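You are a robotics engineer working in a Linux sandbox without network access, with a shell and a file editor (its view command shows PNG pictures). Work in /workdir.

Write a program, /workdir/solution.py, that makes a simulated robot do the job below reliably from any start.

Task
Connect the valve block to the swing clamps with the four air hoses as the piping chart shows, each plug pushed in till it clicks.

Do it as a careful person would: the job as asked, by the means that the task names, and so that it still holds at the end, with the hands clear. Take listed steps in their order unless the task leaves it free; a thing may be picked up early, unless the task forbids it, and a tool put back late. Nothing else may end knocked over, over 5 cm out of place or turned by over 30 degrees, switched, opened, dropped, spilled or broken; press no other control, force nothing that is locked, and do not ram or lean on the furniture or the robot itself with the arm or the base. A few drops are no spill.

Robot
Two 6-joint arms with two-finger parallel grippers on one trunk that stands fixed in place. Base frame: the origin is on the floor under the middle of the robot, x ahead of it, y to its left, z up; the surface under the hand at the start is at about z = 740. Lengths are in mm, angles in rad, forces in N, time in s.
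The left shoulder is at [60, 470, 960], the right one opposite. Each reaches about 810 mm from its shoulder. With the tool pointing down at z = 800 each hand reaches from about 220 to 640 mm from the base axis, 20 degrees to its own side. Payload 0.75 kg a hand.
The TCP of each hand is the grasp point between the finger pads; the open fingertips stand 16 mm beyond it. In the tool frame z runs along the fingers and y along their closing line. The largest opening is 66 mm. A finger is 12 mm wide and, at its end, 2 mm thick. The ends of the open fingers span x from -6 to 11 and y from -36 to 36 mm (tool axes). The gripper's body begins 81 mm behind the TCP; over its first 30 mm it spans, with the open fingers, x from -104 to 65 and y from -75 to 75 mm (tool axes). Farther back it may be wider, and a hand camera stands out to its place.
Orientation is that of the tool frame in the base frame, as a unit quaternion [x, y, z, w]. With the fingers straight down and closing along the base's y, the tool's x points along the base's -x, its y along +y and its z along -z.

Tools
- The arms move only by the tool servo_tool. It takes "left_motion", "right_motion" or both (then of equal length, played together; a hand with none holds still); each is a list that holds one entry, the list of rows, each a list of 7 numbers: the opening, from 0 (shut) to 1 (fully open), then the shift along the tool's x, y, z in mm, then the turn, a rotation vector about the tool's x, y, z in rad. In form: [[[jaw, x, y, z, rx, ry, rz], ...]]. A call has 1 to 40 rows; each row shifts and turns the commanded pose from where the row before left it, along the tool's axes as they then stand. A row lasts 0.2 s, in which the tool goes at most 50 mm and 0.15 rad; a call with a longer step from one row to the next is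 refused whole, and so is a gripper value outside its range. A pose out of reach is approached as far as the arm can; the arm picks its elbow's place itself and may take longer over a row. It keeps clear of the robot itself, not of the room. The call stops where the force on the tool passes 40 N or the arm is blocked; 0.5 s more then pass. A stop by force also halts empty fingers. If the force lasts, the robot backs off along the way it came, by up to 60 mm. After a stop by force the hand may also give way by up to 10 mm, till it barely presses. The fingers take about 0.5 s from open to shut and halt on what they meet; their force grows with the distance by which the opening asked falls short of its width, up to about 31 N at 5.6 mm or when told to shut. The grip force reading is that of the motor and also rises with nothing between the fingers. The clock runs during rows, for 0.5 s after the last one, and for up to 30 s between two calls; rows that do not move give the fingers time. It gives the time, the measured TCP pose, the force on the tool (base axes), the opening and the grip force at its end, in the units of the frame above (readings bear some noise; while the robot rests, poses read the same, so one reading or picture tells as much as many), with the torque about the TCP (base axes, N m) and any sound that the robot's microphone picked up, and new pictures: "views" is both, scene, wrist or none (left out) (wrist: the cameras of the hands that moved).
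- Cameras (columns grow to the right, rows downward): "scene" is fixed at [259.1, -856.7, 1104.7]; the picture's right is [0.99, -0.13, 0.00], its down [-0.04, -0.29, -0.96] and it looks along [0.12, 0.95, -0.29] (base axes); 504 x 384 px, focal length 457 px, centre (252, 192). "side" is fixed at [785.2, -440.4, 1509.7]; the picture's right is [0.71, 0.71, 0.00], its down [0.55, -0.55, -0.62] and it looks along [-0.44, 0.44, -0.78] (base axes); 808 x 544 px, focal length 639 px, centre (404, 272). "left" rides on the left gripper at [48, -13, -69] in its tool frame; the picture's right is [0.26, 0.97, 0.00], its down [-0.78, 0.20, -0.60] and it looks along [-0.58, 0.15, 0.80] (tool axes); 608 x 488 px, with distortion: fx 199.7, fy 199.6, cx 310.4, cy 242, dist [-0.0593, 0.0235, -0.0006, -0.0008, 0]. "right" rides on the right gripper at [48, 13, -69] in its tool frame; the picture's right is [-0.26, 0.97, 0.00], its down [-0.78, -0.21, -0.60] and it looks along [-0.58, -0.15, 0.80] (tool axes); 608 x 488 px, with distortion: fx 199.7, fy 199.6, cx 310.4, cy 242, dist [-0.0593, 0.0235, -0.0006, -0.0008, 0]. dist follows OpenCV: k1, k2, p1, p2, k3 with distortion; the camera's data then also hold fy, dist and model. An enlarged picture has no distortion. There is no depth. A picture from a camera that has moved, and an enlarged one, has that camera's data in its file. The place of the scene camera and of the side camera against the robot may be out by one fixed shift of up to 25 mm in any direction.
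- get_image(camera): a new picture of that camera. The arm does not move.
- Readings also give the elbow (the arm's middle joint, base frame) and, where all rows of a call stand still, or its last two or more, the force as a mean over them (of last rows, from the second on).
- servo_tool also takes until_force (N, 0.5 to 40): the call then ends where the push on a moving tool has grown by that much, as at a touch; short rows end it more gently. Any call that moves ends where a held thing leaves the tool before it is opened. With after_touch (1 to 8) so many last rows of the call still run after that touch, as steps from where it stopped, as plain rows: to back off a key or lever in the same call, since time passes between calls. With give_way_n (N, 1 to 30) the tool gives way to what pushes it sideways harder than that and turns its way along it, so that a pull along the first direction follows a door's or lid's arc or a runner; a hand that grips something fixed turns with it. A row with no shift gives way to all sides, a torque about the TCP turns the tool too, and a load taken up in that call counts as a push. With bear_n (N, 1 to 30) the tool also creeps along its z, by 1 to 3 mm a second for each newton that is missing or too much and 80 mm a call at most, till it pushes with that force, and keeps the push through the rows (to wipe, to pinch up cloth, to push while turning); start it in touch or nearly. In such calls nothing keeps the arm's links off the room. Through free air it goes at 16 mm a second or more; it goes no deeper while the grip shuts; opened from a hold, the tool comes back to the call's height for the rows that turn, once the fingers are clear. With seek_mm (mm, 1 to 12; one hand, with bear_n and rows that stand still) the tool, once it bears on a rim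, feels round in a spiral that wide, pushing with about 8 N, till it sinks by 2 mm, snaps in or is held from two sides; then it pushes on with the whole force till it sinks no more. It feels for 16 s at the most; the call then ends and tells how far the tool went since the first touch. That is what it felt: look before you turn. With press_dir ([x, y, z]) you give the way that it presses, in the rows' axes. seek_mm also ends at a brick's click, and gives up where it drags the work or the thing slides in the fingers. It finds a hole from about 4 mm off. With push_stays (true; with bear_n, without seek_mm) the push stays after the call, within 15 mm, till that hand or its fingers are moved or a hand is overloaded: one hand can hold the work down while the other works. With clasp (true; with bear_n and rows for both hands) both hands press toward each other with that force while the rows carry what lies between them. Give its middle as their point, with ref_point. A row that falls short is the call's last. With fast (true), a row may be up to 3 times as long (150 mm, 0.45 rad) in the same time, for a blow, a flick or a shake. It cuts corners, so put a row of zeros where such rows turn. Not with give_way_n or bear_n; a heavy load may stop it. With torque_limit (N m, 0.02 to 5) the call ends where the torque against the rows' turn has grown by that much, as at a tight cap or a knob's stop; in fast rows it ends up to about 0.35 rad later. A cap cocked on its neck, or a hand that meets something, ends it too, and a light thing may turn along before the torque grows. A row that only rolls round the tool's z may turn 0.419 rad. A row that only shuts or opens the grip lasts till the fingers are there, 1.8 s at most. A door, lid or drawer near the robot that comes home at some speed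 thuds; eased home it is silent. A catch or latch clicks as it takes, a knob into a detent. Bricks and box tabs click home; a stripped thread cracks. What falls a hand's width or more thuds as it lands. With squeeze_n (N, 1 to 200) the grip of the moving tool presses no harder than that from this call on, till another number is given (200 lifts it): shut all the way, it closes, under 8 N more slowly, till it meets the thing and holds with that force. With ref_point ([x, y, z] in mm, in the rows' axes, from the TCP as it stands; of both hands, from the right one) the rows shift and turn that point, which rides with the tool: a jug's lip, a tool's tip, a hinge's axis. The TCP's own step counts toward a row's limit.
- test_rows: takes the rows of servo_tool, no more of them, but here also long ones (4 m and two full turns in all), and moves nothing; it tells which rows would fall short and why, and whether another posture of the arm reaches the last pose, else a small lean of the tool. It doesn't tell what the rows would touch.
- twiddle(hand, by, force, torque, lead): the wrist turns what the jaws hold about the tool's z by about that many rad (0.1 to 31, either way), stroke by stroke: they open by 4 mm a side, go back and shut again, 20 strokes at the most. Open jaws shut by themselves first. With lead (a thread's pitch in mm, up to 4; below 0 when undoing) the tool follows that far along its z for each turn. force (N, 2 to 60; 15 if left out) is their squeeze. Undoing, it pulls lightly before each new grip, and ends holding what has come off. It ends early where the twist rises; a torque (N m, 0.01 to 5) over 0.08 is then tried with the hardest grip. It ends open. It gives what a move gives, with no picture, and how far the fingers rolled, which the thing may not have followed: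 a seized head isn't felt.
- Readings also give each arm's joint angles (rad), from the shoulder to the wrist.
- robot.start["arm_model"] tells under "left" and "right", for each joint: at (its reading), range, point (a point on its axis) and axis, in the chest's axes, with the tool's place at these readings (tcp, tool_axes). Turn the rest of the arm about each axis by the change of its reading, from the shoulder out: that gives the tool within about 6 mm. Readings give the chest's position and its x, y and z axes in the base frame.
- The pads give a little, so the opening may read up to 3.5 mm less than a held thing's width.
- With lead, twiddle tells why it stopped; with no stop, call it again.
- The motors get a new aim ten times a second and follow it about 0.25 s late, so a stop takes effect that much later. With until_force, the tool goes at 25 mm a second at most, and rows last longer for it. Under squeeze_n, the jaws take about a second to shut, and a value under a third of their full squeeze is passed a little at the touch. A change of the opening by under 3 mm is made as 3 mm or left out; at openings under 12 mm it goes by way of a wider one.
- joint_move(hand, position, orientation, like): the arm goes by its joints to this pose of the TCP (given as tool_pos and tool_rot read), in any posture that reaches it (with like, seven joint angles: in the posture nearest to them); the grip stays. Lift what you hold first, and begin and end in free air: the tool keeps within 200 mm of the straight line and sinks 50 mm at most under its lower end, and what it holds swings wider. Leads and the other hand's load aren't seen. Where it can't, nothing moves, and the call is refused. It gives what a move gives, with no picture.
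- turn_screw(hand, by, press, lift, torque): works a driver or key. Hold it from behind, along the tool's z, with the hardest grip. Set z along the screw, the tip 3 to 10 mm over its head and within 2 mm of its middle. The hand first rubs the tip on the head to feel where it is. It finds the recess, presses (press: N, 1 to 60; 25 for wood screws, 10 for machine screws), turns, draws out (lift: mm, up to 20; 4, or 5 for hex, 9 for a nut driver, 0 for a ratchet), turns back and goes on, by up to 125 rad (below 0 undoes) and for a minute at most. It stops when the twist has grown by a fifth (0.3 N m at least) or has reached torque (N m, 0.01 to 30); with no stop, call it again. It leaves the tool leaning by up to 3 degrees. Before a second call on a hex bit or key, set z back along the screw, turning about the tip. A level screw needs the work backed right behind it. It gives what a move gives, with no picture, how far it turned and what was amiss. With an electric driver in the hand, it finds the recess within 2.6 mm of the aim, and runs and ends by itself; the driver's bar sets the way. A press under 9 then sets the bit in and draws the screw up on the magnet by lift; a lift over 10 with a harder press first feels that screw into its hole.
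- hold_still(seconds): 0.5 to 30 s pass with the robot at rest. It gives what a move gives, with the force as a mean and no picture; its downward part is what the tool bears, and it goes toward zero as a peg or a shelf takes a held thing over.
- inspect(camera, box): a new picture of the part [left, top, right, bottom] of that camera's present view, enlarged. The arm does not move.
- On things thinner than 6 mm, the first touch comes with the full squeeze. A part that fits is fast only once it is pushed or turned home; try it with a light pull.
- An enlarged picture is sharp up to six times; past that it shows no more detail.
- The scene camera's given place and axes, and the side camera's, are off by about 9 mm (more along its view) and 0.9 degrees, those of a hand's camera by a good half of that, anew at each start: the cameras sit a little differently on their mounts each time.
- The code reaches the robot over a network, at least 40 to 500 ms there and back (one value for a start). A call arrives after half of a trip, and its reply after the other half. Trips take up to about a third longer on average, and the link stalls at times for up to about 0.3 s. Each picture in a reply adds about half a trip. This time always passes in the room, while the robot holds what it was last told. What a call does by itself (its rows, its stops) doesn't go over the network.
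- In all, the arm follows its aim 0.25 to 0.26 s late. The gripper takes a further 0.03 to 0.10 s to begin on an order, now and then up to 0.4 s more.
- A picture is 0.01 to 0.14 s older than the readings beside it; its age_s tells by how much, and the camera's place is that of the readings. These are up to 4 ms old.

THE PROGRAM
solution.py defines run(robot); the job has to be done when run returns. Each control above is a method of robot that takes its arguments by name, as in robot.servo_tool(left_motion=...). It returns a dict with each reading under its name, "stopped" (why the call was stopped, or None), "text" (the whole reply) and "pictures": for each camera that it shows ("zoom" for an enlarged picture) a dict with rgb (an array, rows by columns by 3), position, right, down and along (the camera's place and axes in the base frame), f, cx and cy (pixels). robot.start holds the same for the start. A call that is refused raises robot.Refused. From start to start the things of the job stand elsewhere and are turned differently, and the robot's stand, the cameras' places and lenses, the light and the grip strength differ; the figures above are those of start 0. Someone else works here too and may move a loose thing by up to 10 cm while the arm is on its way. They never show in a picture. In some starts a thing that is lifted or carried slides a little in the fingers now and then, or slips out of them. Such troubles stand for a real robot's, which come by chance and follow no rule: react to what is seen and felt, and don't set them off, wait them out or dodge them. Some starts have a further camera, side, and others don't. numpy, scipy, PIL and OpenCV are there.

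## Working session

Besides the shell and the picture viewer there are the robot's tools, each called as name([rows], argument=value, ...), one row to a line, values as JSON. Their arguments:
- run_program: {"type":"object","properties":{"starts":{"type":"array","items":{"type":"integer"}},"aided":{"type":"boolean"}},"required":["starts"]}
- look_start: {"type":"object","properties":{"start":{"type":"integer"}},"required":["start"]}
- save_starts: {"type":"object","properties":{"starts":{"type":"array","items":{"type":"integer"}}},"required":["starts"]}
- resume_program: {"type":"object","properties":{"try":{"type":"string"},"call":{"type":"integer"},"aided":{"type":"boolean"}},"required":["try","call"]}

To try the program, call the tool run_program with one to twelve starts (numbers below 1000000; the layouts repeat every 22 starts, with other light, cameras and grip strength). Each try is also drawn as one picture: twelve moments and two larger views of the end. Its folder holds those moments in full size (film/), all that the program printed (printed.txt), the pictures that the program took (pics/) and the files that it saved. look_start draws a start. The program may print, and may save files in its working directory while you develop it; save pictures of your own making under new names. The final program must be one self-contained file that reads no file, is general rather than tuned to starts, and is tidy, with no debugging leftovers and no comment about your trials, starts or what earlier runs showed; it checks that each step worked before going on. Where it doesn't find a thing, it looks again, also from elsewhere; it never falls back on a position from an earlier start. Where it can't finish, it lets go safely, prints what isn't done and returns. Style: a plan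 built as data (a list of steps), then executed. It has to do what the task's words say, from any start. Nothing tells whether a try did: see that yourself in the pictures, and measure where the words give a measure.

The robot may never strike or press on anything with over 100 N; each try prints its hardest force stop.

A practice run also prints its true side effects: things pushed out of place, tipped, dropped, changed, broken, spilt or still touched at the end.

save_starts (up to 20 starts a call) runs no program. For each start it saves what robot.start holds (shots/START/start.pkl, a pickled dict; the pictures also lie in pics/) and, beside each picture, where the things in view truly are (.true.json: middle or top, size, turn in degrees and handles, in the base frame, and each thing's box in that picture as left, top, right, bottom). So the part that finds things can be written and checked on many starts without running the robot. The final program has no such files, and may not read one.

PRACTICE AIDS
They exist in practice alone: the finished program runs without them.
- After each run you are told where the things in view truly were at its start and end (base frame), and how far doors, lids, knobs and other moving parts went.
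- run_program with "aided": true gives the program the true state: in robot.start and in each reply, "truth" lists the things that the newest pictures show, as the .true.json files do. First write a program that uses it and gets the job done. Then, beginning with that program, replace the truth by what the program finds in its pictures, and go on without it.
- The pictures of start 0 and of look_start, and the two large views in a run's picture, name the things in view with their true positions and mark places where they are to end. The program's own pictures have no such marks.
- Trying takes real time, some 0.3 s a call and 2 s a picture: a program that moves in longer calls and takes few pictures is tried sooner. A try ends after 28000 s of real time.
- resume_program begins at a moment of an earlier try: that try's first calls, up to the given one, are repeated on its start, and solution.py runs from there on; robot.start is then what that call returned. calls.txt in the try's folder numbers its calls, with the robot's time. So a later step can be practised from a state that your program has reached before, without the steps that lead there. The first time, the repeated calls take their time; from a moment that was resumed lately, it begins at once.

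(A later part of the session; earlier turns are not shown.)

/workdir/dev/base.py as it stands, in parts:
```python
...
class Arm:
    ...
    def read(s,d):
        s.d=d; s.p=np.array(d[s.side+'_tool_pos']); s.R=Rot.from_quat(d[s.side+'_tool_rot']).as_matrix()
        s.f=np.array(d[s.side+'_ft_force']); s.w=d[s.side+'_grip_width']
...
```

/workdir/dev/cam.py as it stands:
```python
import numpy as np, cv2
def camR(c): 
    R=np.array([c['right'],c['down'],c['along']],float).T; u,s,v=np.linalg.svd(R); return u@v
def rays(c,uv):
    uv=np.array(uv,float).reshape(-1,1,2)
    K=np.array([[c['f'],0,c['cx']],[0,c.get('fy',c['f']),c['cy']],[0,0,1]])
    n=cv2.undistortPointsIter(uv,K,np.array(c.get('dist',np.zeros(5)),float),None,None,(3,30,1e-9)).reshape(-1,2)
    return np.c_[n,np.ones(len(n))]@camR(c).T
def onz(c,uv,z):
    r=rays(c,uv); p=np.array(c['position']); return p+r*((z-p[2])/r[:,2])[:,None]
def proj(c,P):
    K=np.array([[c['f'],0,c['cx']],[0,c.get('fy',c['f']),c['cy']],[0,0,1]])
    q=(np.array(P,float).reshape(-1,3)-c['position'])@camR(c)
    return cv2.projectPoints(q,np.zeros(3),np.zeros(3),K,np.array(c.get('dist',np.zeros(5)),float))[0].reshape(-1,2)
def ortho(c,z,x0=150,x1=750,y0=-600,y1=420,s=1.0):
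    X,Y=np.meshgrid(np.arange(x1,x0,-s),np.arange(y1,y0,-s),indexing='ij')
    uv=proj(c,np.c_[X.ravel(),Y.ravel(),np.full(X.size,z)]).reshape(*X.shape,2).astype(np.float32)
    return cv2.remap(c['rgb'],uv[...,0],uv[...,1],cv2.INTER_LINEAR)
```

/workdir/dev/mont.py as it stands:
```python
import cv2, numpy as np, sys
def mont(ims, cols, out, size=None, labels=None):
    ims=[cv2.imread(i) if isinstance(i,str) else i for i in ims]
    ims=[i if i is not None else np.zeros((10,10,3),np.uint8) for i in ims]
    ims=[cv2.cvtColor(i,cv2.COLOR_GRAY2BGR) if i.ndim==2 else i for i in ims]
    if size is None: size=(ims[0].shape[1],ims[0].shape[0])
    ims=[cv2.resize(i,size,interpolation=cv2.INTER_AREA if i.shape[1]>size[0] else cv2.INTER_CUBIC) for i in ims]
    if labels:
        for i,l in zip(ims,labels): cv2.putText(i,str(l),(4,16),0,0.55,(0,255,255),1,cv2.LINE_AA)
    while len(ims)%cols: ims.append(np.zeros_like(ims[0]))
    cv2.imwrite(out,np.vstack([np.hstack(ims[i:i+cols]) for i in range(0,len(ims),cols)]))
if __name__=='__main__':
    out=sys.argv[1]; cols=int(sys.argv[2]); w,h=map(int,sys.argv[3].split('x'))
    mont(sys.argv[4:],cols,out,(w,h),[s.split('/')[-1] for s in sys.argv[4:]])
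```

View /workdir/v/a.png

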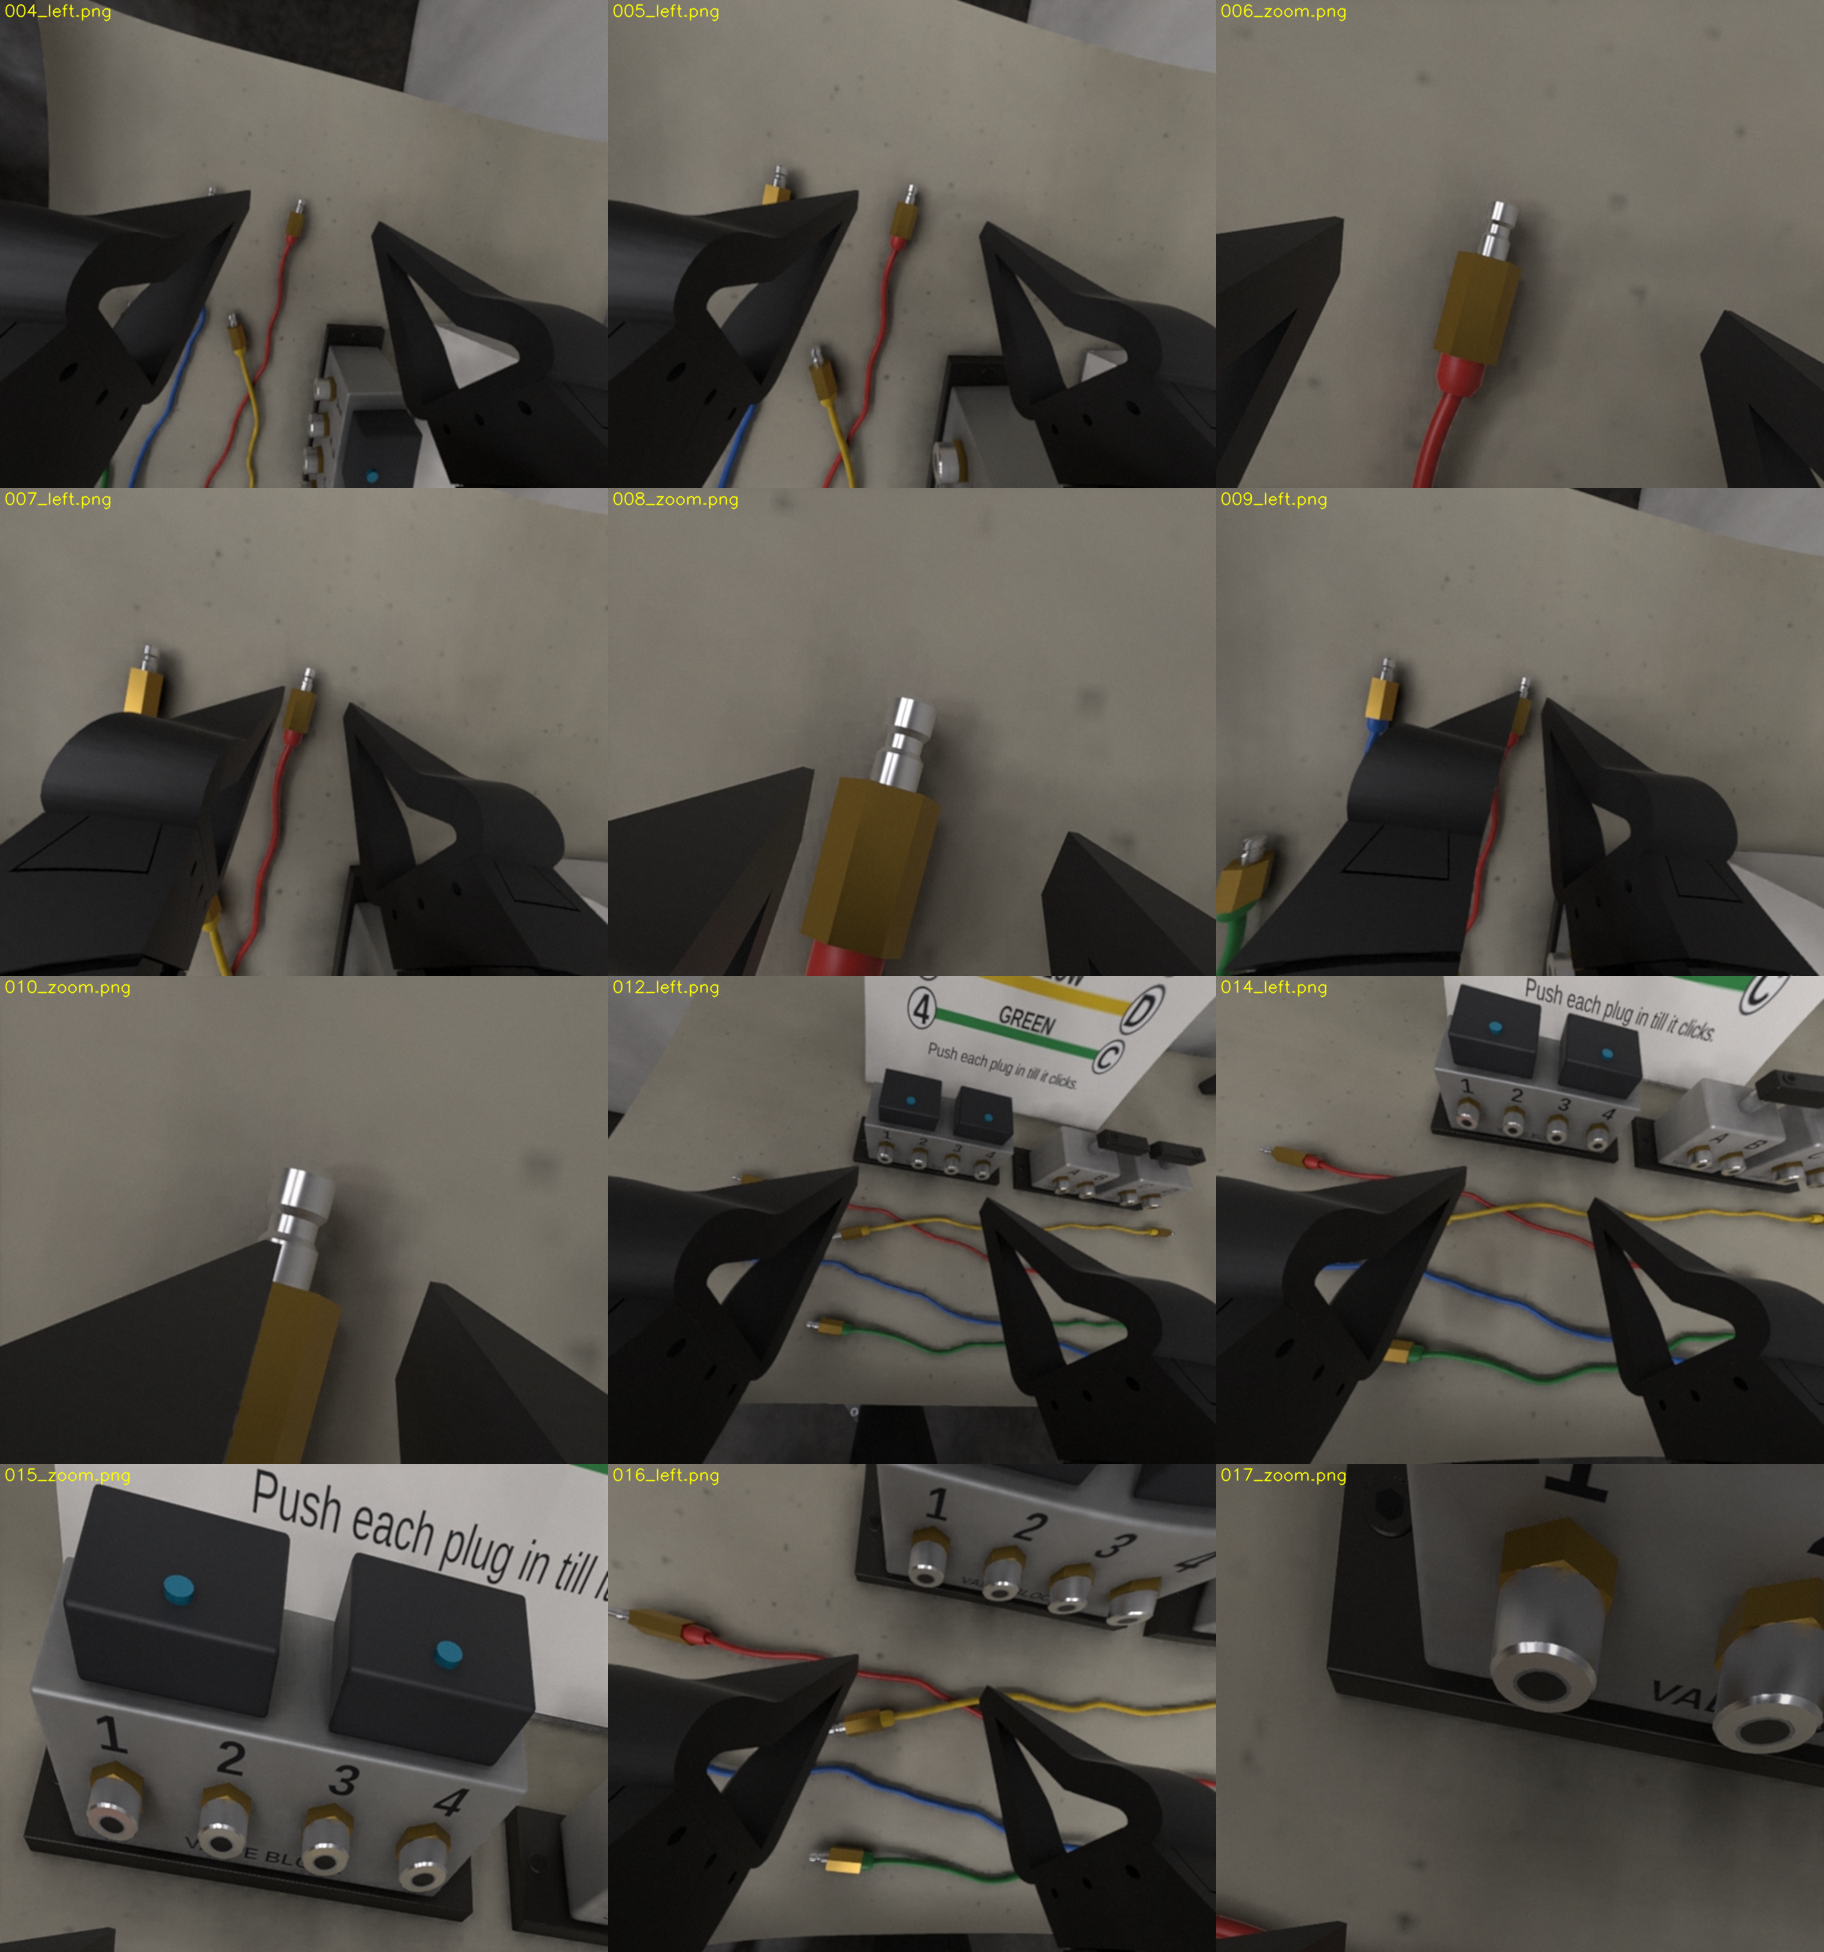

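View /workdir/v/b.png

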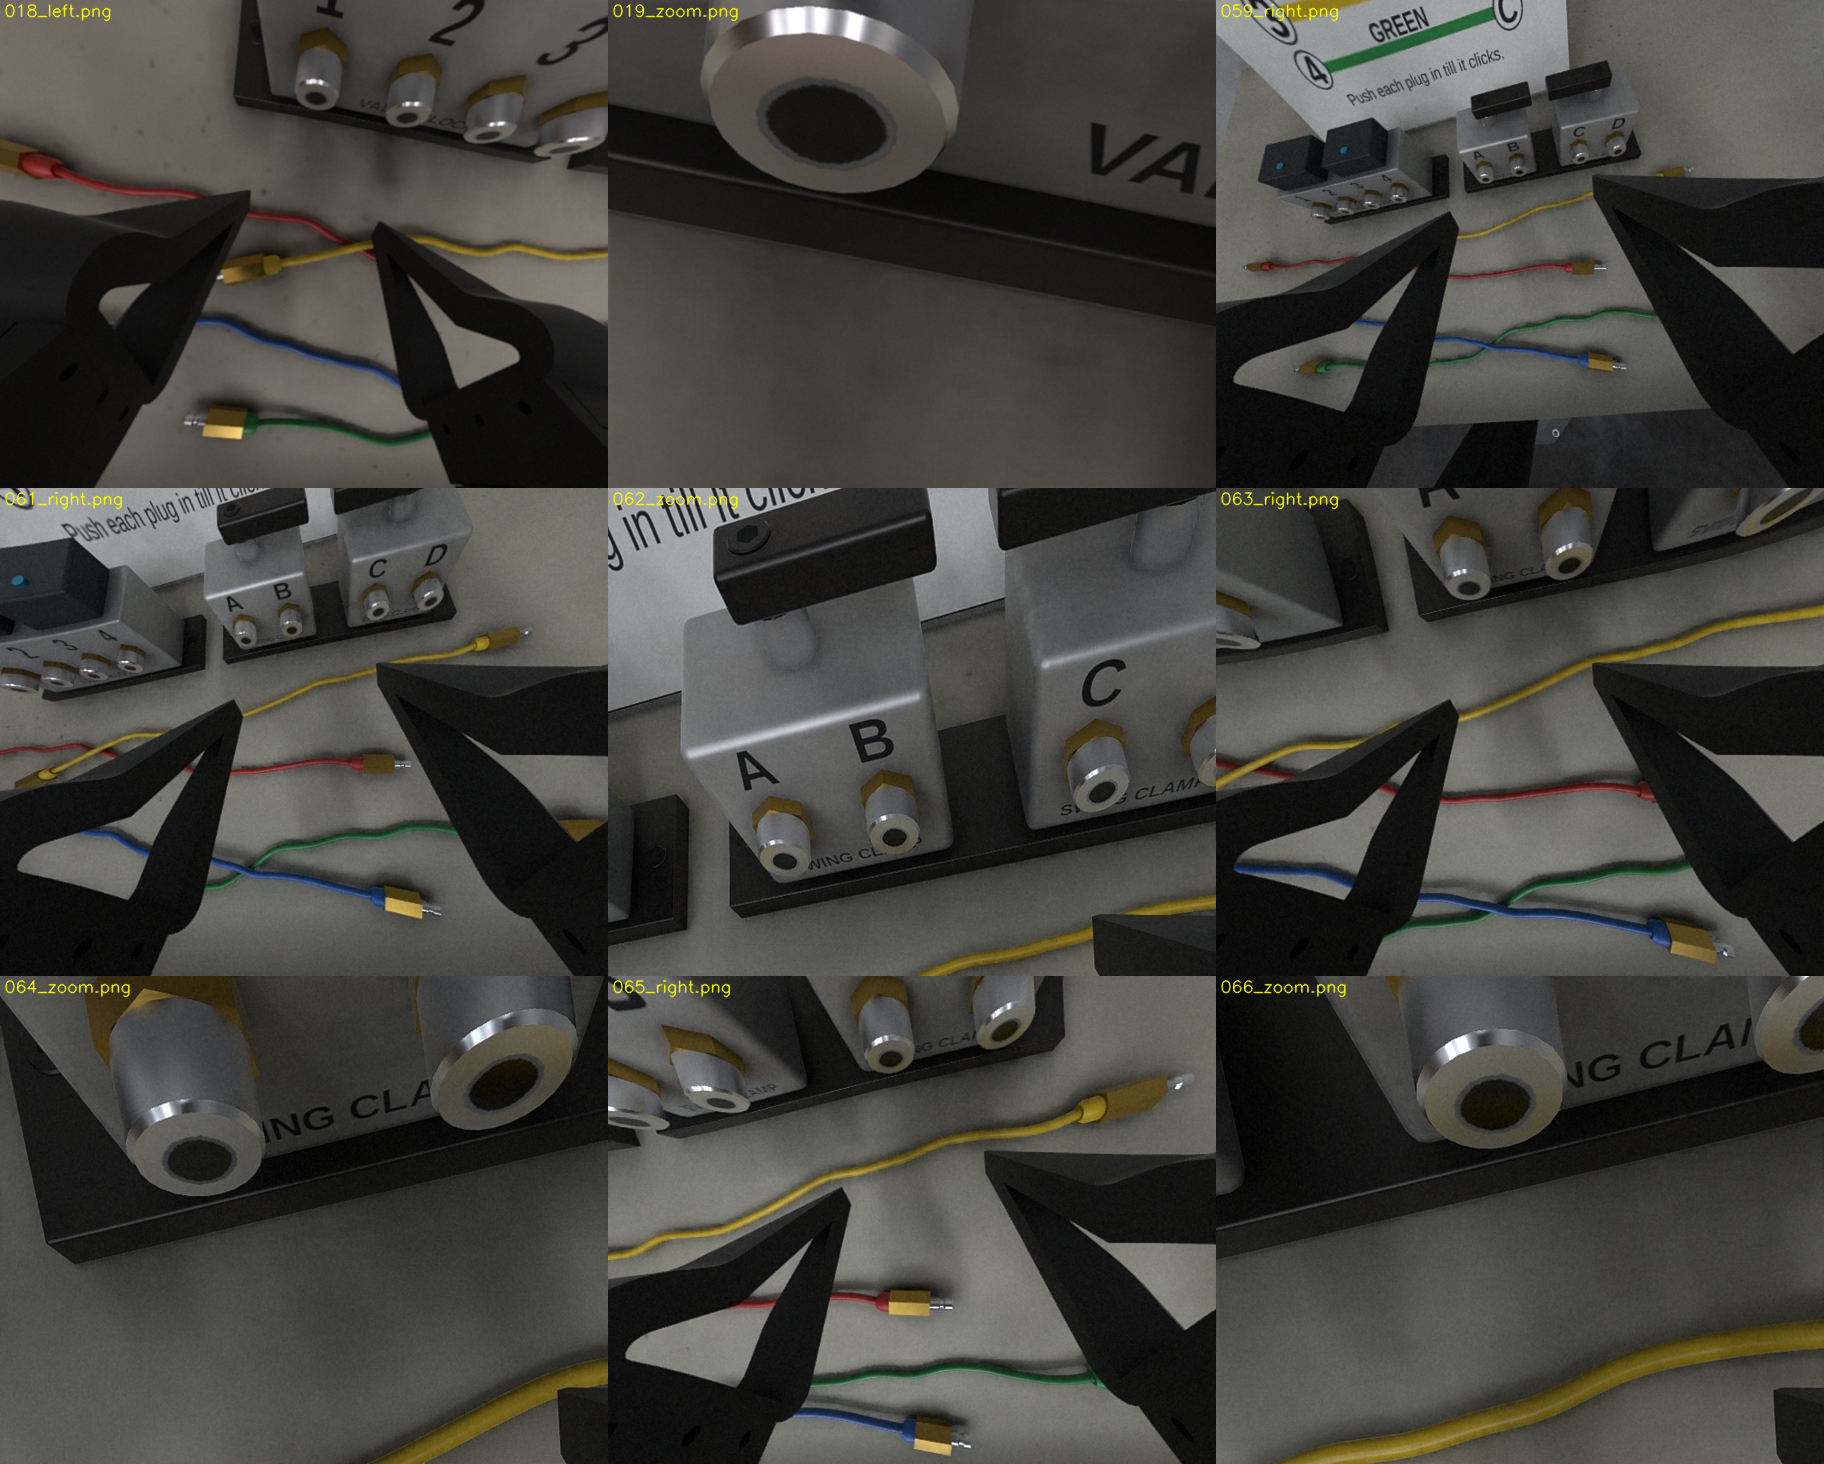

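```bash
cd /workdir; cat > dev/m1.py <<'E'
import sys; sys.path.insert(0,'dev')
from cam import *; from mont import *
import pickle
from scipy.spatial.transform import Rotation as Rot
np.set_printoptions(precision=2,suppress=True,linewidth=160)
LOG=pickle.load(open('runs/006_start0/log.pkl','rb'))
ims=[]
for i,(n,d) in enumerate(LOG):
    print(i,n,list(d['pictures']),d.get('left_grip_width'),[k for k in d.keys()][:5])
for i in (3,5,7):
    c=LOG[i][1]['pictures']['zoom']; g=cv2.GaussianBlur(cv2.cvtColor(c['rgb'],cv2.COLOR_RGB2GRAY),(0,0),1)
    m=((g<62)&(c['rgb'][...,0].astype(int)-c['rgb'][...,2]<25)).astype(np.uint8)
    m=cv2.morphologyEx(m,cv2.MORPH_OPEN,np.ones((3,3)))
    im=c['rgb'][...,::-1].copy()
    print(i,c['f'],c['cx'],c['cy'])
    for k in cv2.findContours(m,cv2.RETR_EXTERNAL,cv2.CHAIN_APPROX_NONE)[0]:
        if cv2.contourArea(k)>1000:
            p=cv2.approxPolyDP(k,1.5,True); print(p.reshape(-1,2).tolist()); cv2.polylines(im,[p],True,(0,255,0),1)
    ims.append(cv2.convertScaleAbs(im,alpha=2))
mont(ims,3,'v/a.png')
E
python3 dev/m1.py
```

```text
0 start ['scene', 'right', 'left', 'side'] 66.0 ['stopped', 'text', 't', 'left_tool_pos', 'left_tool_rot']
1 a ['left'] 66.0 ['stopped', 'text', 't', 'left_tool_pos', 'left_tool_rot']
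2 a ['left'] 66.0 ['stopped', 'text', 't', 'left_tool_pos', 'left_tool_rot']
3 z ['zoom'] None ['stopped', 'text', '2.95 times; it has an f, cx and cy of its own', 'pictures']
4 a ['scene', 'left'] 33.0 ['stopped', 'text', 't', 'left_tool_pos', 'left_tool_rot']
5 z ['zoom'] None ['stopped', 'text', '3.96 times; it has an f, cx and cy of its own', 'pictures']
6 a ['left'] 13.0 ['stopped', 'text', 't', 'left_tool_pos', 'left_tool_rot']
7 z ['zoom'] None ['stopped', 'text', '5.92 times; it has an f, cx and cy of its own', 'pictures']
8 a ['left'] 65.9 ['stopped', 'text', 't', 'left_tool_pos', 'left_tool_rot']
9 a ['left'] 65.9 ['stopped', 'text', 't', 'left_tool_pos', 'left_tool_rot']
10 z ['zoom'] None ['stopped', 'text', '2.34 times; it has an f, cx and cy of its own', 'pictures']
11 a ['scene', 'left'] 65.9 ['stopped', 'text', 't', 'left_tool_pos', 'left_tool_rot']
12 z ['zoom'] None ['stopped', 'text', '2.90 times; it has an f, cx and cy of its own', 'pictures']
13 a ['scene', 'left'] 65.9 ['stopped', 'text', 't', 'left_tool_pos', 'left_tool_rot']
14 z ['zoom'] None ['stopped', 'text', '5.68 times; it has an f, cx and cy of its own', 'pictures']
15 a ['right'] 65.9 ['stopped', 'text', 't', 'left_tool_pos', 'left_tool_rot']
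16 a ['right'] 65.9 ['stopped', 'text', 't', 'left_tool_pos', 'left_tool_rot']
17 z ['zoom'] None ['stopped', 'text', '2.34 times; it has an f, cx and cy of its own', 'pictures']
18 a ['scene', 'right'] 65.9 ['stopped', 'text', 't', 'left_tool_pos', 'left_tool_rot']
19 z ['zoom'] None ['stopped', 'text', '2.90 times; it has an f, cx and cy of its own', 'pictures']
20 a ['scene', 'right'] 65.9 ['stopped', 'text', 't', 'left_tool_pos', 'left_tool_rot']
21 z ['zoom'] None ['stopped', 'text', '2.90 times; it has an f, cx and cy of its own', 'pictures']
3 589.9 304.6 371.4
[[508, 310], [484, 355], [511, 485], [603, 485], [596, 470], [599, 470], [607, 477], [607, 362], [517, 311]]
[[306, 275], [303, 278], [281, 362], [270, 365], [265, 385], [256, 395], [246, 398], [243, 405], [243, 412], [245, 414], [242, 419], [236, 420], [239, 429], [229, 437], [230, 444], [223, 455], [216, 485], [238, 485], [241, 475], [240, 467], [249, 437], [251, 436], [249, 431], [260, 412], [259, 409], [265, 405], [273, 391], [293, 371], [296, 371], [301, 364], [302, 355], [299, 350], [302, 344], [301, 338], [308, 321], [311, 297], [310, 280]]
[[126, 218], [116, 216], [0, 233], [0, 485], [21, 485], [122, 274]]
5 791.0 305.0 454.1
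[[459, 344], [433, 404], [443, 485], [607, 485], [607, 429], [467, 343]]
[[333, 326], [330, 329], [294, 466], [292, 469], [278, 469], [274, 485], [320, 485], [326, 475], [329, 454], [323, 444], [329, 432], [330, 416], [333, 414], [336, 398], [335, 389], [340, 369], [339, 362], [341, 360], [341, 337]]
[[205, 281], [193, 278], [0, 332], [0, 485], [146, 485], [193, 350]]
[[325, 245], [316, 255], [313, 265], [316, 276], [309, 302], [331, 313], [334, 305], [333, 293], [338, 267], [334, 251], [328, 245]]
7 1183.0 309.2 498.0
[[430, 305], [395, 399], [400, 485], [607, 485], [607, 416], [445, 307]]
[[279, 268], [263, 263], [0, 369], [0, 485], [225, 485], [271, 307]]
[[335, 232], [331, 234], [328, 243], [318, 253], [315, 265], [318, 281], [309, 313], [318, 315], [342, 329], [301, 485], [352, 484], [350, 475], [353, 470], [349, 464], [352, 462], [350, 451], [351, 444], [357, 433], [358, 414], [355, 411], [359, 403], [360, 392], [358, 389], [359, 375], [357, 373], [358, 356], [353, 343], [348, 341], [344, 328], [349, 321], [349, 314], [353, 308], [352, 302], [349, 299], [353, 291], [353, 279], [356, 269], [351, 248]]
```

View /workdir/v/a.png

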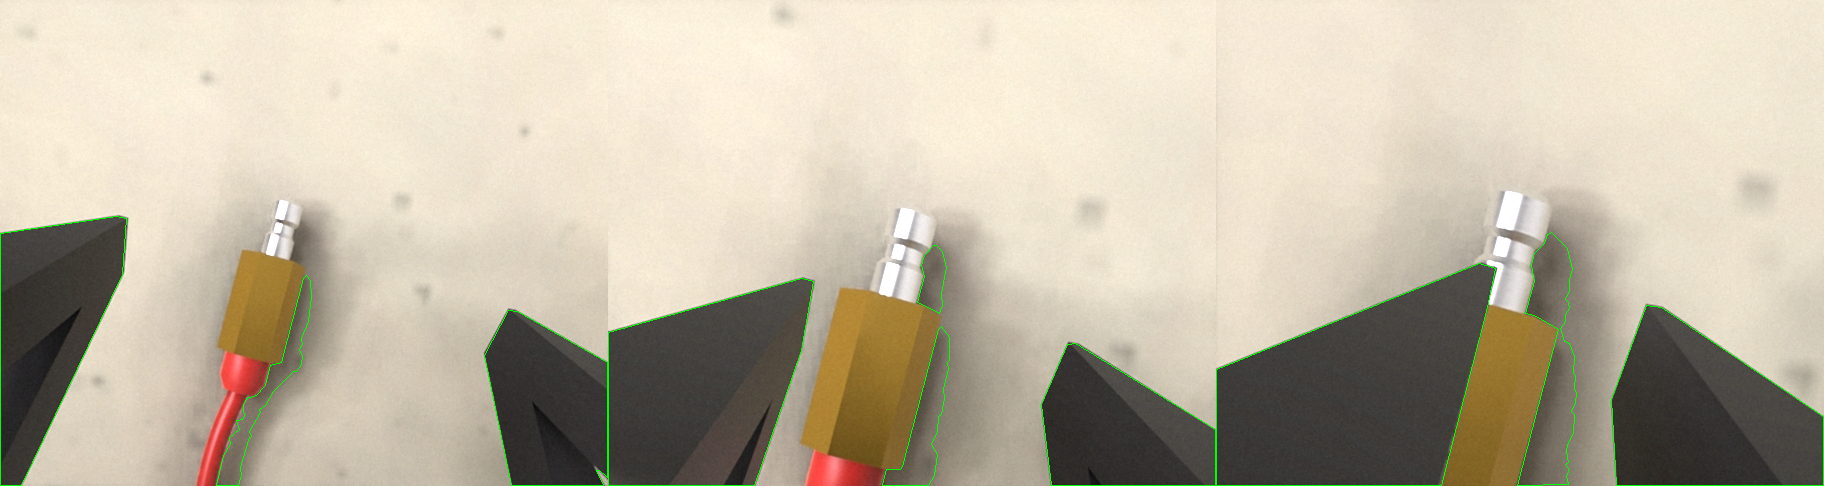

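```bash
cd /workdir; cat > dev/m2.py <<'E'
import sys; sys.path.insert(0,'dev')
from cam import *; from mont import *
import pickle
from scipy.spatial.transform import Rotation as Rot
np.set_printoptions(precision=2,suppress=True,linewidth=160)
def intool(c,d,side):
    R=Rot.from_quat(d[side+'_tool_rot']).as_matrix(); p=np.array(d[side+'_tool_pos'])
    e=dict(c); e['position']=R.T@(c['position']-p)
    for k in ('right','down','along'): e[k]=R.T@c[k]
    return e
ims=[]
for s in range(40):
    d=pickle.load(open(f'shots/{s}/start.pkl','rb'))
    if s<14:
      for side in ('left','right'):
        e=intool(d['pictures'][side],d,side); print(s,side,e['position'],e['right'],e['along'],e['f'],e['cx'],e['cy'],e['rgb'].shape,e['dist'][:2])
LOG=pickle.load(open('runs/006_start0/log.pkl','rb'))
obs={'A-':[(127,218),(205.5,281),(280,268)],'A2-':[(117,215.5),(194,278),(264,263)],'B-':[(122.5,274),(193,350),None],'C-':[(0,233),(0,332),(0,369)],'D-':[(21,485),(146,485),None],
 'A+':[(508,309.5),(459,343),(430,305)],'A2+':[(517,311),(468,343),(445,307)],'B+':[(484,355),(433,404),(395,399)],'C+':[(607,362),(607,429),(607,416)],'D+':[(511,485),(443,485),(400,485)]}
for k,o in obs.items():
    if k[0] in 'CD': continue
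    A=[];b=[]; sg=1 if k[-1]=='+' else -1
    for i,uv in zip((3,5,7),o):
        if uv is None: continue
        d=LOG[i-1][1]; c=intool(LOG[i][1]['pictures']['zoom'],d,'left'); r=rays(c,np.array(uv)+.5)[0]; r/=np.linalg.norm(r)
        M=np.eye(3)-np.outer(r,r); A.append(M); b.append(M@(c['position']-[0,sg*d['left_grip_width']/2,0]))
    A=np.vstack(A); b=np.concatenate(b); x=np.linalg.lstsq(A,b,rcond=None)[0]; print(k,x,np.abs(A@x-b).max())
E
python3 dev/m2.py
```

```text
0 left [ 46.9  -12.88 -69.92] [0.26 0.97 0.  ] [-0.58  0.15  0.8 ] 199.7 310.4 242.0 (488, 608, 3) [-0.06  0.02]
0 right [ 48.37  12.62 -69.9 ] [-0.26  0.97  0.  ] [-0.58 -0.15  0.8 ] 199.7 310.4 242.0 (488, 608, 3) [-0.06  0.02]
1 left [ 48.8  -11.87 -69.83] [ 0.26  0.97 -0.  ] [-0.58  0.15  0.8 ] 199.7 310.4 242.0 (488, 608, 3) [-0.06  0.02]
1 right [ 47.41  11.94 -69.69] [-0.26  0.97 -0.  ] [-0.58 -0.15  0.8 ] 199.7 310.4 242.0 (488, 608, 3) [-0.06  0.02]
2 left [ 47.43 -11.69 -69.89] [0.26 0.97 0.  ] [-0.58  0.15  0.8 ] 199.7 310.4 242.0 (488, 608, 3) [-0.06  0.02]
2 right [ 52.08  13.4  -66.65] [-0.26  0.97 -0.  ] [-0.58 -0.15  0.8 ] 199.7 310.4 242.0 (488, 608, 3) [-0.06  0.02]
3 left [ 48.97 -12.48 -70.18] [0.26 0.97 0.  ] [-0.58  0.15  0.8 ] 199.7 310.4 242.0 (488, 608, 3) [-0.06  0.02]
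3 right [ 47.34  12.58 -69.78] [-0.26  0.97  0.  ] [-0.58 -0.15  0.8 ] 199.7 310.4 242.0 (488, 608, 3) [-0.06  0.02]
4 left [ 46.46 -12.97 -70.22] [ 0.26  0.97 -0.  ] [-0.58  0.15  0.8 ] 199.7 310.4 242.0 (488, 608, 3) [-0.06  0.02]
4 right [ 48.04  12.7  -69.72] [-0.25  0.97 -0.  ] [-0.58 -0.15  0.8 ] 199.7 310.4 242.0 (488, 608, 3) [-0.06  0.02]
5 left [ 46.54 -12.01 -70.48] [ 0.26  0.97 -0.  ] [-0.58  0.15  0.8 ] 199.7 310.4 242.0 (488, 608, 3) [-0.06  0.02]
5 right [ 48.37  12.75 -69.69] [-0.26  0.97  0.  ] [-0.58 -0.15  0.8 ] 199.7 310.4 242.0 (488, 608, 3) [-0.06  0.02]
6 left [ 47.9  -13.68 -70.12] [0.26 0.97 0.  ] [-0.58  0.15  0.8 ] 199.7 310.4 242.0 (488, 608, 3) [-0.06  0.02]
6 right [ 47.69  13.   -69.58] [-0.26  0.97  0.  ] [-0.57 -0.16  0.8 ] 199.7 310.4 242.0 (488, 608, 3) [-0.06  0.02]
7 left [ 47.   -13.57 -70.03] [0.26 0.97 0.  ] [-0.58  0.15  0.8 ] 199.7 310.4 242.0 (488, 608, 3) [-0.06  0.02]
7 right [ 48.02  13.23 -69.58] [-0.26  0.97 -0.  ] [-0.58 -0.15  0.8 ] 199.7 310.4 242.0 (488, 608, 3) [-0.06  0.02]
8 left [ 47.49 -11.69 -69.98] [0.26 0.97 0.  ] [-0.58  0.15  0.8 ] 199.7 310.4 242.0 (488, 608, 3) [-0.06  0.02]
8 right [ 48.12  12.62 -69.41] [-0.26  0.97  0.  ] [-0.58 -0.15  0.8 ] 199.7 310.4 242.0 (488, 608, 3) [-0.06  0.02]
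9 left [ 48.58 -11.18 -70.36] [0.26 0.97 0.  ] [-0.58  0.15  0.8 ] 199.7 310.4 242.0 (488, 608, 3) [-0.06  0.02]
9 right [ 47.51  11.93 -69.45] [-0.26  0.97  0.  ] [-0.58 -0.15  0.8 ] 199.7 310.4 242.0 (488, 608, 3) [-0.06  0.02]
10 left [ 48.46 -14.22 -70.39] [ 0.26  0.97 -0.  ] [-0.58  0.15  0.8 ] 199.7 310.4 242.0 (488, 608, 3) [-0.06  0.02]
10 right [ 47.04  13.17 -69.74] [-0.26  0.97  0.  ] [-0.58 -0.15  0.8 ] 199.7 310.4 242.0 (488, 608, 3) [-0.06  0.02]
11 left [ 48.53 -11.83 -69.85] [ 0.26  0.97 -0.  ] [-0.58  0.15  0.8 ] 199.7 310.4 242.0 (488, 608, 3) [-0.06  0.02]
11 right [ 47.77  12.3  -70.02] [-0.26  0.97 -0.  ] [-0.58 -0.15  0.8 ] 199.7 310.4 242.0 (488, 608, 3) [-0.06  0.02]
12 left [ 48.98 -12.61 -70.31] [0.26 0.97 0.  ] [-0.58  0.15  0.8 ] 199.7 310.4 242.0 (488, 608, 3) [-0.06  0.02]
12 right [ 47.22  12.27 -69.63] [-0.25  0.97  0.  ] [-0.58 -0.15  0.8 ] 199.7 310.4 242.0 (488, 608, 3) [-0.06  0.02]
13 left [ 47.53 -11.77 -69.84] [ 0.26  0.97 -0.  ] [-0.58  0.15  0.8 ] 199.7 310.4 242.0 (488, 608, 3) [-0.06  0.02]
13 right [ 48.24  12.55 -69.39] [-0.26  0.97  0.  ] [-0.58 -0.15  0.8 ] 199.7 310.4 242.0 (488, 608, 3) [-0.06  0.02]
A- [ 4.54  3.65 21.43] 0.21306527133973852
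A2- [ 4.87  2.2  20.82] 0.23930736823652898
B- [-4.37  4.1  19.26] 0.24600366527858863
A+ [ 6.07  3.09 18.25] 0.018040185610798787
A2+ [ 6.89  3.89 16.9 ] 0.16812461017958097
B+ [-3.26  2.94 17.77] 0.21955290103642167
```

```bash
cd /workdir; cat >> dev/cam.py <<'E'
from scipy.spatial.transform import Rotation as Rot
np.set_printoptions(precision=2,suppress=True,linewidth=160)
def intool(c,d,side):
    R=Rot.from_quat(d[side+'_tool_rot']).as_matrix(); p=np.array(d[side+'_tool_pos'])
    e=dict(c); e['position']=R.T@(c['position']-p)
    for k in ('right','down','along'): e[k]=R.T@c[k]
    return e
E
cat > dev/m3.py <<'E'
import sys; sys.path.insert(0,'dev')
from cam import *; from mont import *
import pickle
LOG=pickle.load(open('runs/006_start0/log.pkl','rb'))
for n,d in LOG:
    for side in ('left','right'):
        if side in d['pictures']:
            e=intool(d['pictures'][side],d,side); print(side,np.array(d[side+'_tool_pos']),e['position'],np.degrees(Rot.from_matrix(camR(e)).as_rotvec()), Rot.from_matrix(camR(e)).as_euler('ZYZ',degrees=True),e['age_s'])
E
python3 dev/m3.py
```

```text
left [ 345.5   74.1 1036.9] [ 46.9  -12.88 -69.92] [-31.14 -24.    72.34] [165.15  36.64 -90.09] 0.024
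right [ 290.8 -202.1 1100.6] [ 48.37  12.62 -69.9 ] [-25.63 -33.33 100.78] [-165.16   36.58  -90.03] 0.032
left [455.  236.6 860.7] [ 47.71 -11.64 -70.01] [-31.2  -23.99  72.41] [165.13  36.68 -89.98] 0.029
left [458.1 234.2 797.9] [ 47.68 -11.42 -69.99] [-31.11 -23.98  72.4 ] [165.19  36.6  -90.06] 0.046
left [457.5 235.6 774.9] [ 47.81 -11.27 -69.83] [-31.18 -24.07  72.37] [165.23  36.71 -90.12] 0.04
left [455.6 237.6 791.6] [ 47.6  -11.98 -70.05] [-31.2  -23.93  72.35] [165.02  36.64 -89.95] 0.041
left [399.9  64.2 901.8] [ 48.51 -12.46 -69.01] [-31.2  -23.95  72.41] [165.08  36.65 -89.94] 0.037
left [403.   44.7 842.7] [ 48.82 -12.31 -69.1 ] [-31.09 -23.93  72.37] [165.12  36.56 -90.03] 0.022
left [432.8  89.1 794.9] [ 48.98 -12.09 -69.57] [-31.11 -23.97  72.37] [165.16  36.6  -90.07] 0.026
left [437.7  86.3 776.4] [ 48.89 -12.41 -69.44] [-31.21 -23.94  72.36] [165.05  36.66 -89.95] 0.023
right [ 382.9 -200.3  905.3] [ 47.55  12.48 -69.62] [-25.67 -33.37 100.71] [-165.2    36.64  -90.06] 0.041
right [ 397.6 -200.3  841.7] [ 47.53  12.6  -70.02] [-25.65 -33.39 100.73] [-165.14   36.64  -90.09] 0.048
right [ 439.  -160.2  786. ] [ 47.37  12.68 -69.71] [-25.65 -33.4  100.76] [-165.12   36.64  -90.08] 0.043
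right [ 440.3 -257.4  780.2] [ 47.48  12.66 -69.69] [-25.62 -33.35 100.7 ] [-165.17   36.6   -90.11] 0.044
```

```bash
cd /workdir; cat > dev/vis.py <<'E'
def unit(v):
    v=np.asarray(v,float); return v/np.linalg.norm(v,axis=-1,keepdims=True)
def turn(rv): return Rot.from_rotvec(rv).as_matrix()
class View:
    def __init__(s,pic,R=None,p=None):
        s.rgb=pic['rgb']; s.f=np.array([pic['f'],pic.get('fy',pic['f'])]); s.c=np.array([pic['cx'],pic['cy']])-0.5
        s.dist=np.array(pic['dist'],float) if 'dist' in pic else None
        s.R=Rot.from_matrix(np.array([pic['right'],pic['down'],pic['along']]).T).as_matrix() if R is None else R
        s.p=np.array(pic['position'],float) if p is None else p
    def project(s,P):
        q=(np.asarray(P,float)-s.p)@s.R; z=np.maximum(q[...,2],1e-3); x,y=q[...,0]/z,q[...,1]/z
        if s.dist is not None:
            k1,k2,p1,p2,k3=s.dist; r=np.minimum(x*x+y*y,9); g=1+r*(k1+r*(k2+r*k3))
            x,y=x*g+2*p1*x*y+p2*(r+2*x*x),y*g+p1*(r+2*y*y)+2*p2*x*y
        return np.stack([x,y],-1)*s.f+s.c
    def rays(s,uv):
        n=(np.asarray(uv,float).reshape(-1,2)-s.c)/s.f
        if s.dist is not None: n=cv2.undistortPointsIter(n[:,None],np.eye(3),s.dist,None,None,(3,30,1e-9))[:,0]
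        return unit(np.c_[n,np.ones(len(n))]@s.R.T)
    def inside(s,uv,m=0):
        h,w=s.rgb.shape[:2]; return (uv[...,0]>=m)&(uv[...,0]<=w-1-m)&(uv[...,1]>=m)&(uv[...,1]<=h-1-m)
def sample(img,uv,border=cv2.BORDER_REPLICATE):
    uv=np.clip(uv,-1e4,1e4).astype(np.float32); m=uv.reshape(len(uv),-1,2)
    return cv2.remap(img,m[...,0],m[...,1],cv2.INTER_LINEAR,borderMode=border).reshape(uv.shape[:-1]+img.shape[2:])
def fit_edges(view,chans,model,sigma,reaches,x0=None,half=3):
    """model(x)-> P,T,channel,sign,weight"""
    sigma=np.asarray(sigma,float); x=np.zeros(len(sigma)) if x0 is None else np.array(x0,float)
    for reach in reaches:
        P,T,ch,sign,wt=model(x,x); uv=view.project(P); t=unit(view.project(P+0.1*T)-uv); n=np.c_[-t[:,1],t[:,0]]
        off=np.arange(-reach-2,reach+3); al=np.arange(-half,half+1)
        g=uv[:,None,None]+off[None,:,None,None]*n[:,None,None]+al[None,None,:,None]*t[:,None,None]
        prof=sample(chans,g).mean(2)[np.arange(len(P)),:,ch]
        d=prof[:,2:]-prof[:,:-2]; d=np.where(sign[:,None]==0,np.abs(d),d*sign[:,None])
        k=1+np.argmax((d*np.exp(-0.5*(off[1:-1]/(1.2*reach))**2))[:,1:-1],1); i=np.arange(len(P))
        a,b,c=d[i,k-1],d[i,k],d[i,k+1]
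        peak=(b>=a)&(b>=c)
        o=off[1:-1][k]+np.clip(0.5*(a-c)/np.minimum(a-2*b+c,-1e-9),-.5,.5)
        goal=uv+o[:,None]*n; w0=wt*np.clip(b,0,1)*peak*view.inside(uv,3); at=x.copy()
        res=lambda y:((view.project(model(y,at)[0])-goal)*n).sum(1)
        for it in range(4):
            r=res(x); J=np.stack([(res(x+e*1e-2)-r)/1e-2 for e in np.diag(sigma)],1)
            scale=max(0.7,reach/3/(1+it*0.4)); w=w0/(1+(r/scale)**2)**2/scale**2*0.25
            H=J.T@(J*w[:,None])+np.eye(len(x))
            x=x-sigma*np.linalg.solve(H,J.T@(w*r)+x/sigma)
    r=res(x); good=(np.abs(r)<1.5)*np.clip(b,0,1)*peak*view.inside(uv,3)
    return x,dict(good=good,wt=wt,uv=view.project(model(x,at)[0]),goal=goal,r=r,sd=sigma*np.sqrt(np.diag(np.linalg.inv(H))),ch=ch,score=(good*wt).sum()/max(wt.sum(),1e-9))
def segs(items,step):
    """items: (a,b,channel,sign,weight,n)"""
    P=[];T=[];C=[]
    for a,b,ch,sg,w,n in items:
        a=np.array(a,float);b=np.array(b,float); f=(np.arange(n)+.5)/n
        P.append(a+f[:,None]*(b-a)); T.append(np.tile(unit(b-a),(n,1))); C.append(np.tile([ch,sg,w],(n,1)))
    C=np.vstack(C); return np.vstack(P),np.vstack(T),C[:,0].astype(int),C[:,1],C[:,2]
def draw_fit(view,info,gain=1.6,k=1):
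    im=cv2.resize(cv2.convertScaleAbs(view.rgb[...,::-1],alpha=gain),None,fx=k,fy=k,interpolation=cv2.INTER_CUBIC)
    for uv,g,w in zip(info['uv'],info['good'],info['wt']):
        if w>0 and np.abs(uv).max()<5000: cv2.circle(im,tuple(np.round((uv+.5)*k*16-8).astype(int)),16,(0,255,0) if g>.4 else (0,0,255),-1,cv2.LINE_AA,4)
    return im
E
cat > dev/m4.py <<'E'
exec(open('dev/base.py').read()); exec(open('dev/vis.py').read())
import sys; sys.path.insert(0,'dev')
from mont import *
LOG=pickle.load(open('runs/006_start0/log.pkl','rb'))
def logl(rgb,s=1): return np.log(cv2.GaussianBlur(rgb.astype(np.float32).mean(2),(0,0),s)+8)
# port: circles in planes x=depth
def port_fit(view,uv0,dist):
    c0=view.p+view.rays(uv0)[0]*dist
    ch=np.dstack([logl(view.rgb)/0.08]*2)
    a=np.linspace(0,2*np.pi,72,endpoint=False)
    def model(x,at):
        R=turn([0,x[3],x[4]]); c=c0+x[:3]; out=[]
        def circ(r,dx,aa,sg): 
            P=np.c_[np.full(len(aa),dx),r*np.cos(aa),r*np.sin(aa)]; T=np.c_[0*aa,-np.sin(aa),np.cos(aa)]
            out.append((P@R.T+c,T@R.T,np.zeros(len(aa),int),np.full(len(aa),sg),np.ones(len(aa))))
        circ(4.3+x[5],0,a,-1); circ(5.2+x[6],0,a,0); circ(8.7,0,a,0); circ(9.5+x[7],0.8+x[8],a[3:33],0)
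        return [np.concatenate(z) for z in zip(*out)]
    x,info=fit_edges(view,ch,model,[3,3,3,.1,.1,.2,.2,.2,.2],[10,6,4,3,3])
    print(c0+x[:3],np.degrees(x[3:5]),x[5:],np.linalg.norm(c0+x[:3]-view.p),info['score'])
    return info
ims=[]
for i,uv,dist in [(14,(220,122),90),(12,(326,221),118),(19,(200,184),103),(19,(502,103),107),(21,(278,127),108)]:
    v=View(LOG[i][1]['pictures']['zoom']); ims.append(draw_fit(v,port_fit(v,uv,dist)))
mont(ims,3,'v/a.png')
E
python3 dev/m4.py
```

```text
[491.37  96.63 781.21] [-1.03 -1.42] [-0.08 -0.07  0.08  0.11] 91.79277780598417 0.3012744624440263
[496.32  95.53 771.4 ] [1.51 5.33] [ 0.03 -0.11  0.04  0.14] 121.72553412042737 0.5314345941310976
[ 500.34 -148.45  784.81] [-0.7  -3.25] [ 0.08 -0.06  0.05  0.01] 103.60034769774462 0.6183415079504494
[ 498.4  -190.65  783.19] [ 1.35 -2.99] [ 0.13 -0.21  0.05  0.21] 103.10756118910984 0.5461850670295033
[ 506.32 -259.5   775.69] [-0.37 -2.71] [ 0.48 -0.36  0.01 -0.06] 106.7624681737734 0.6530099729212319
```

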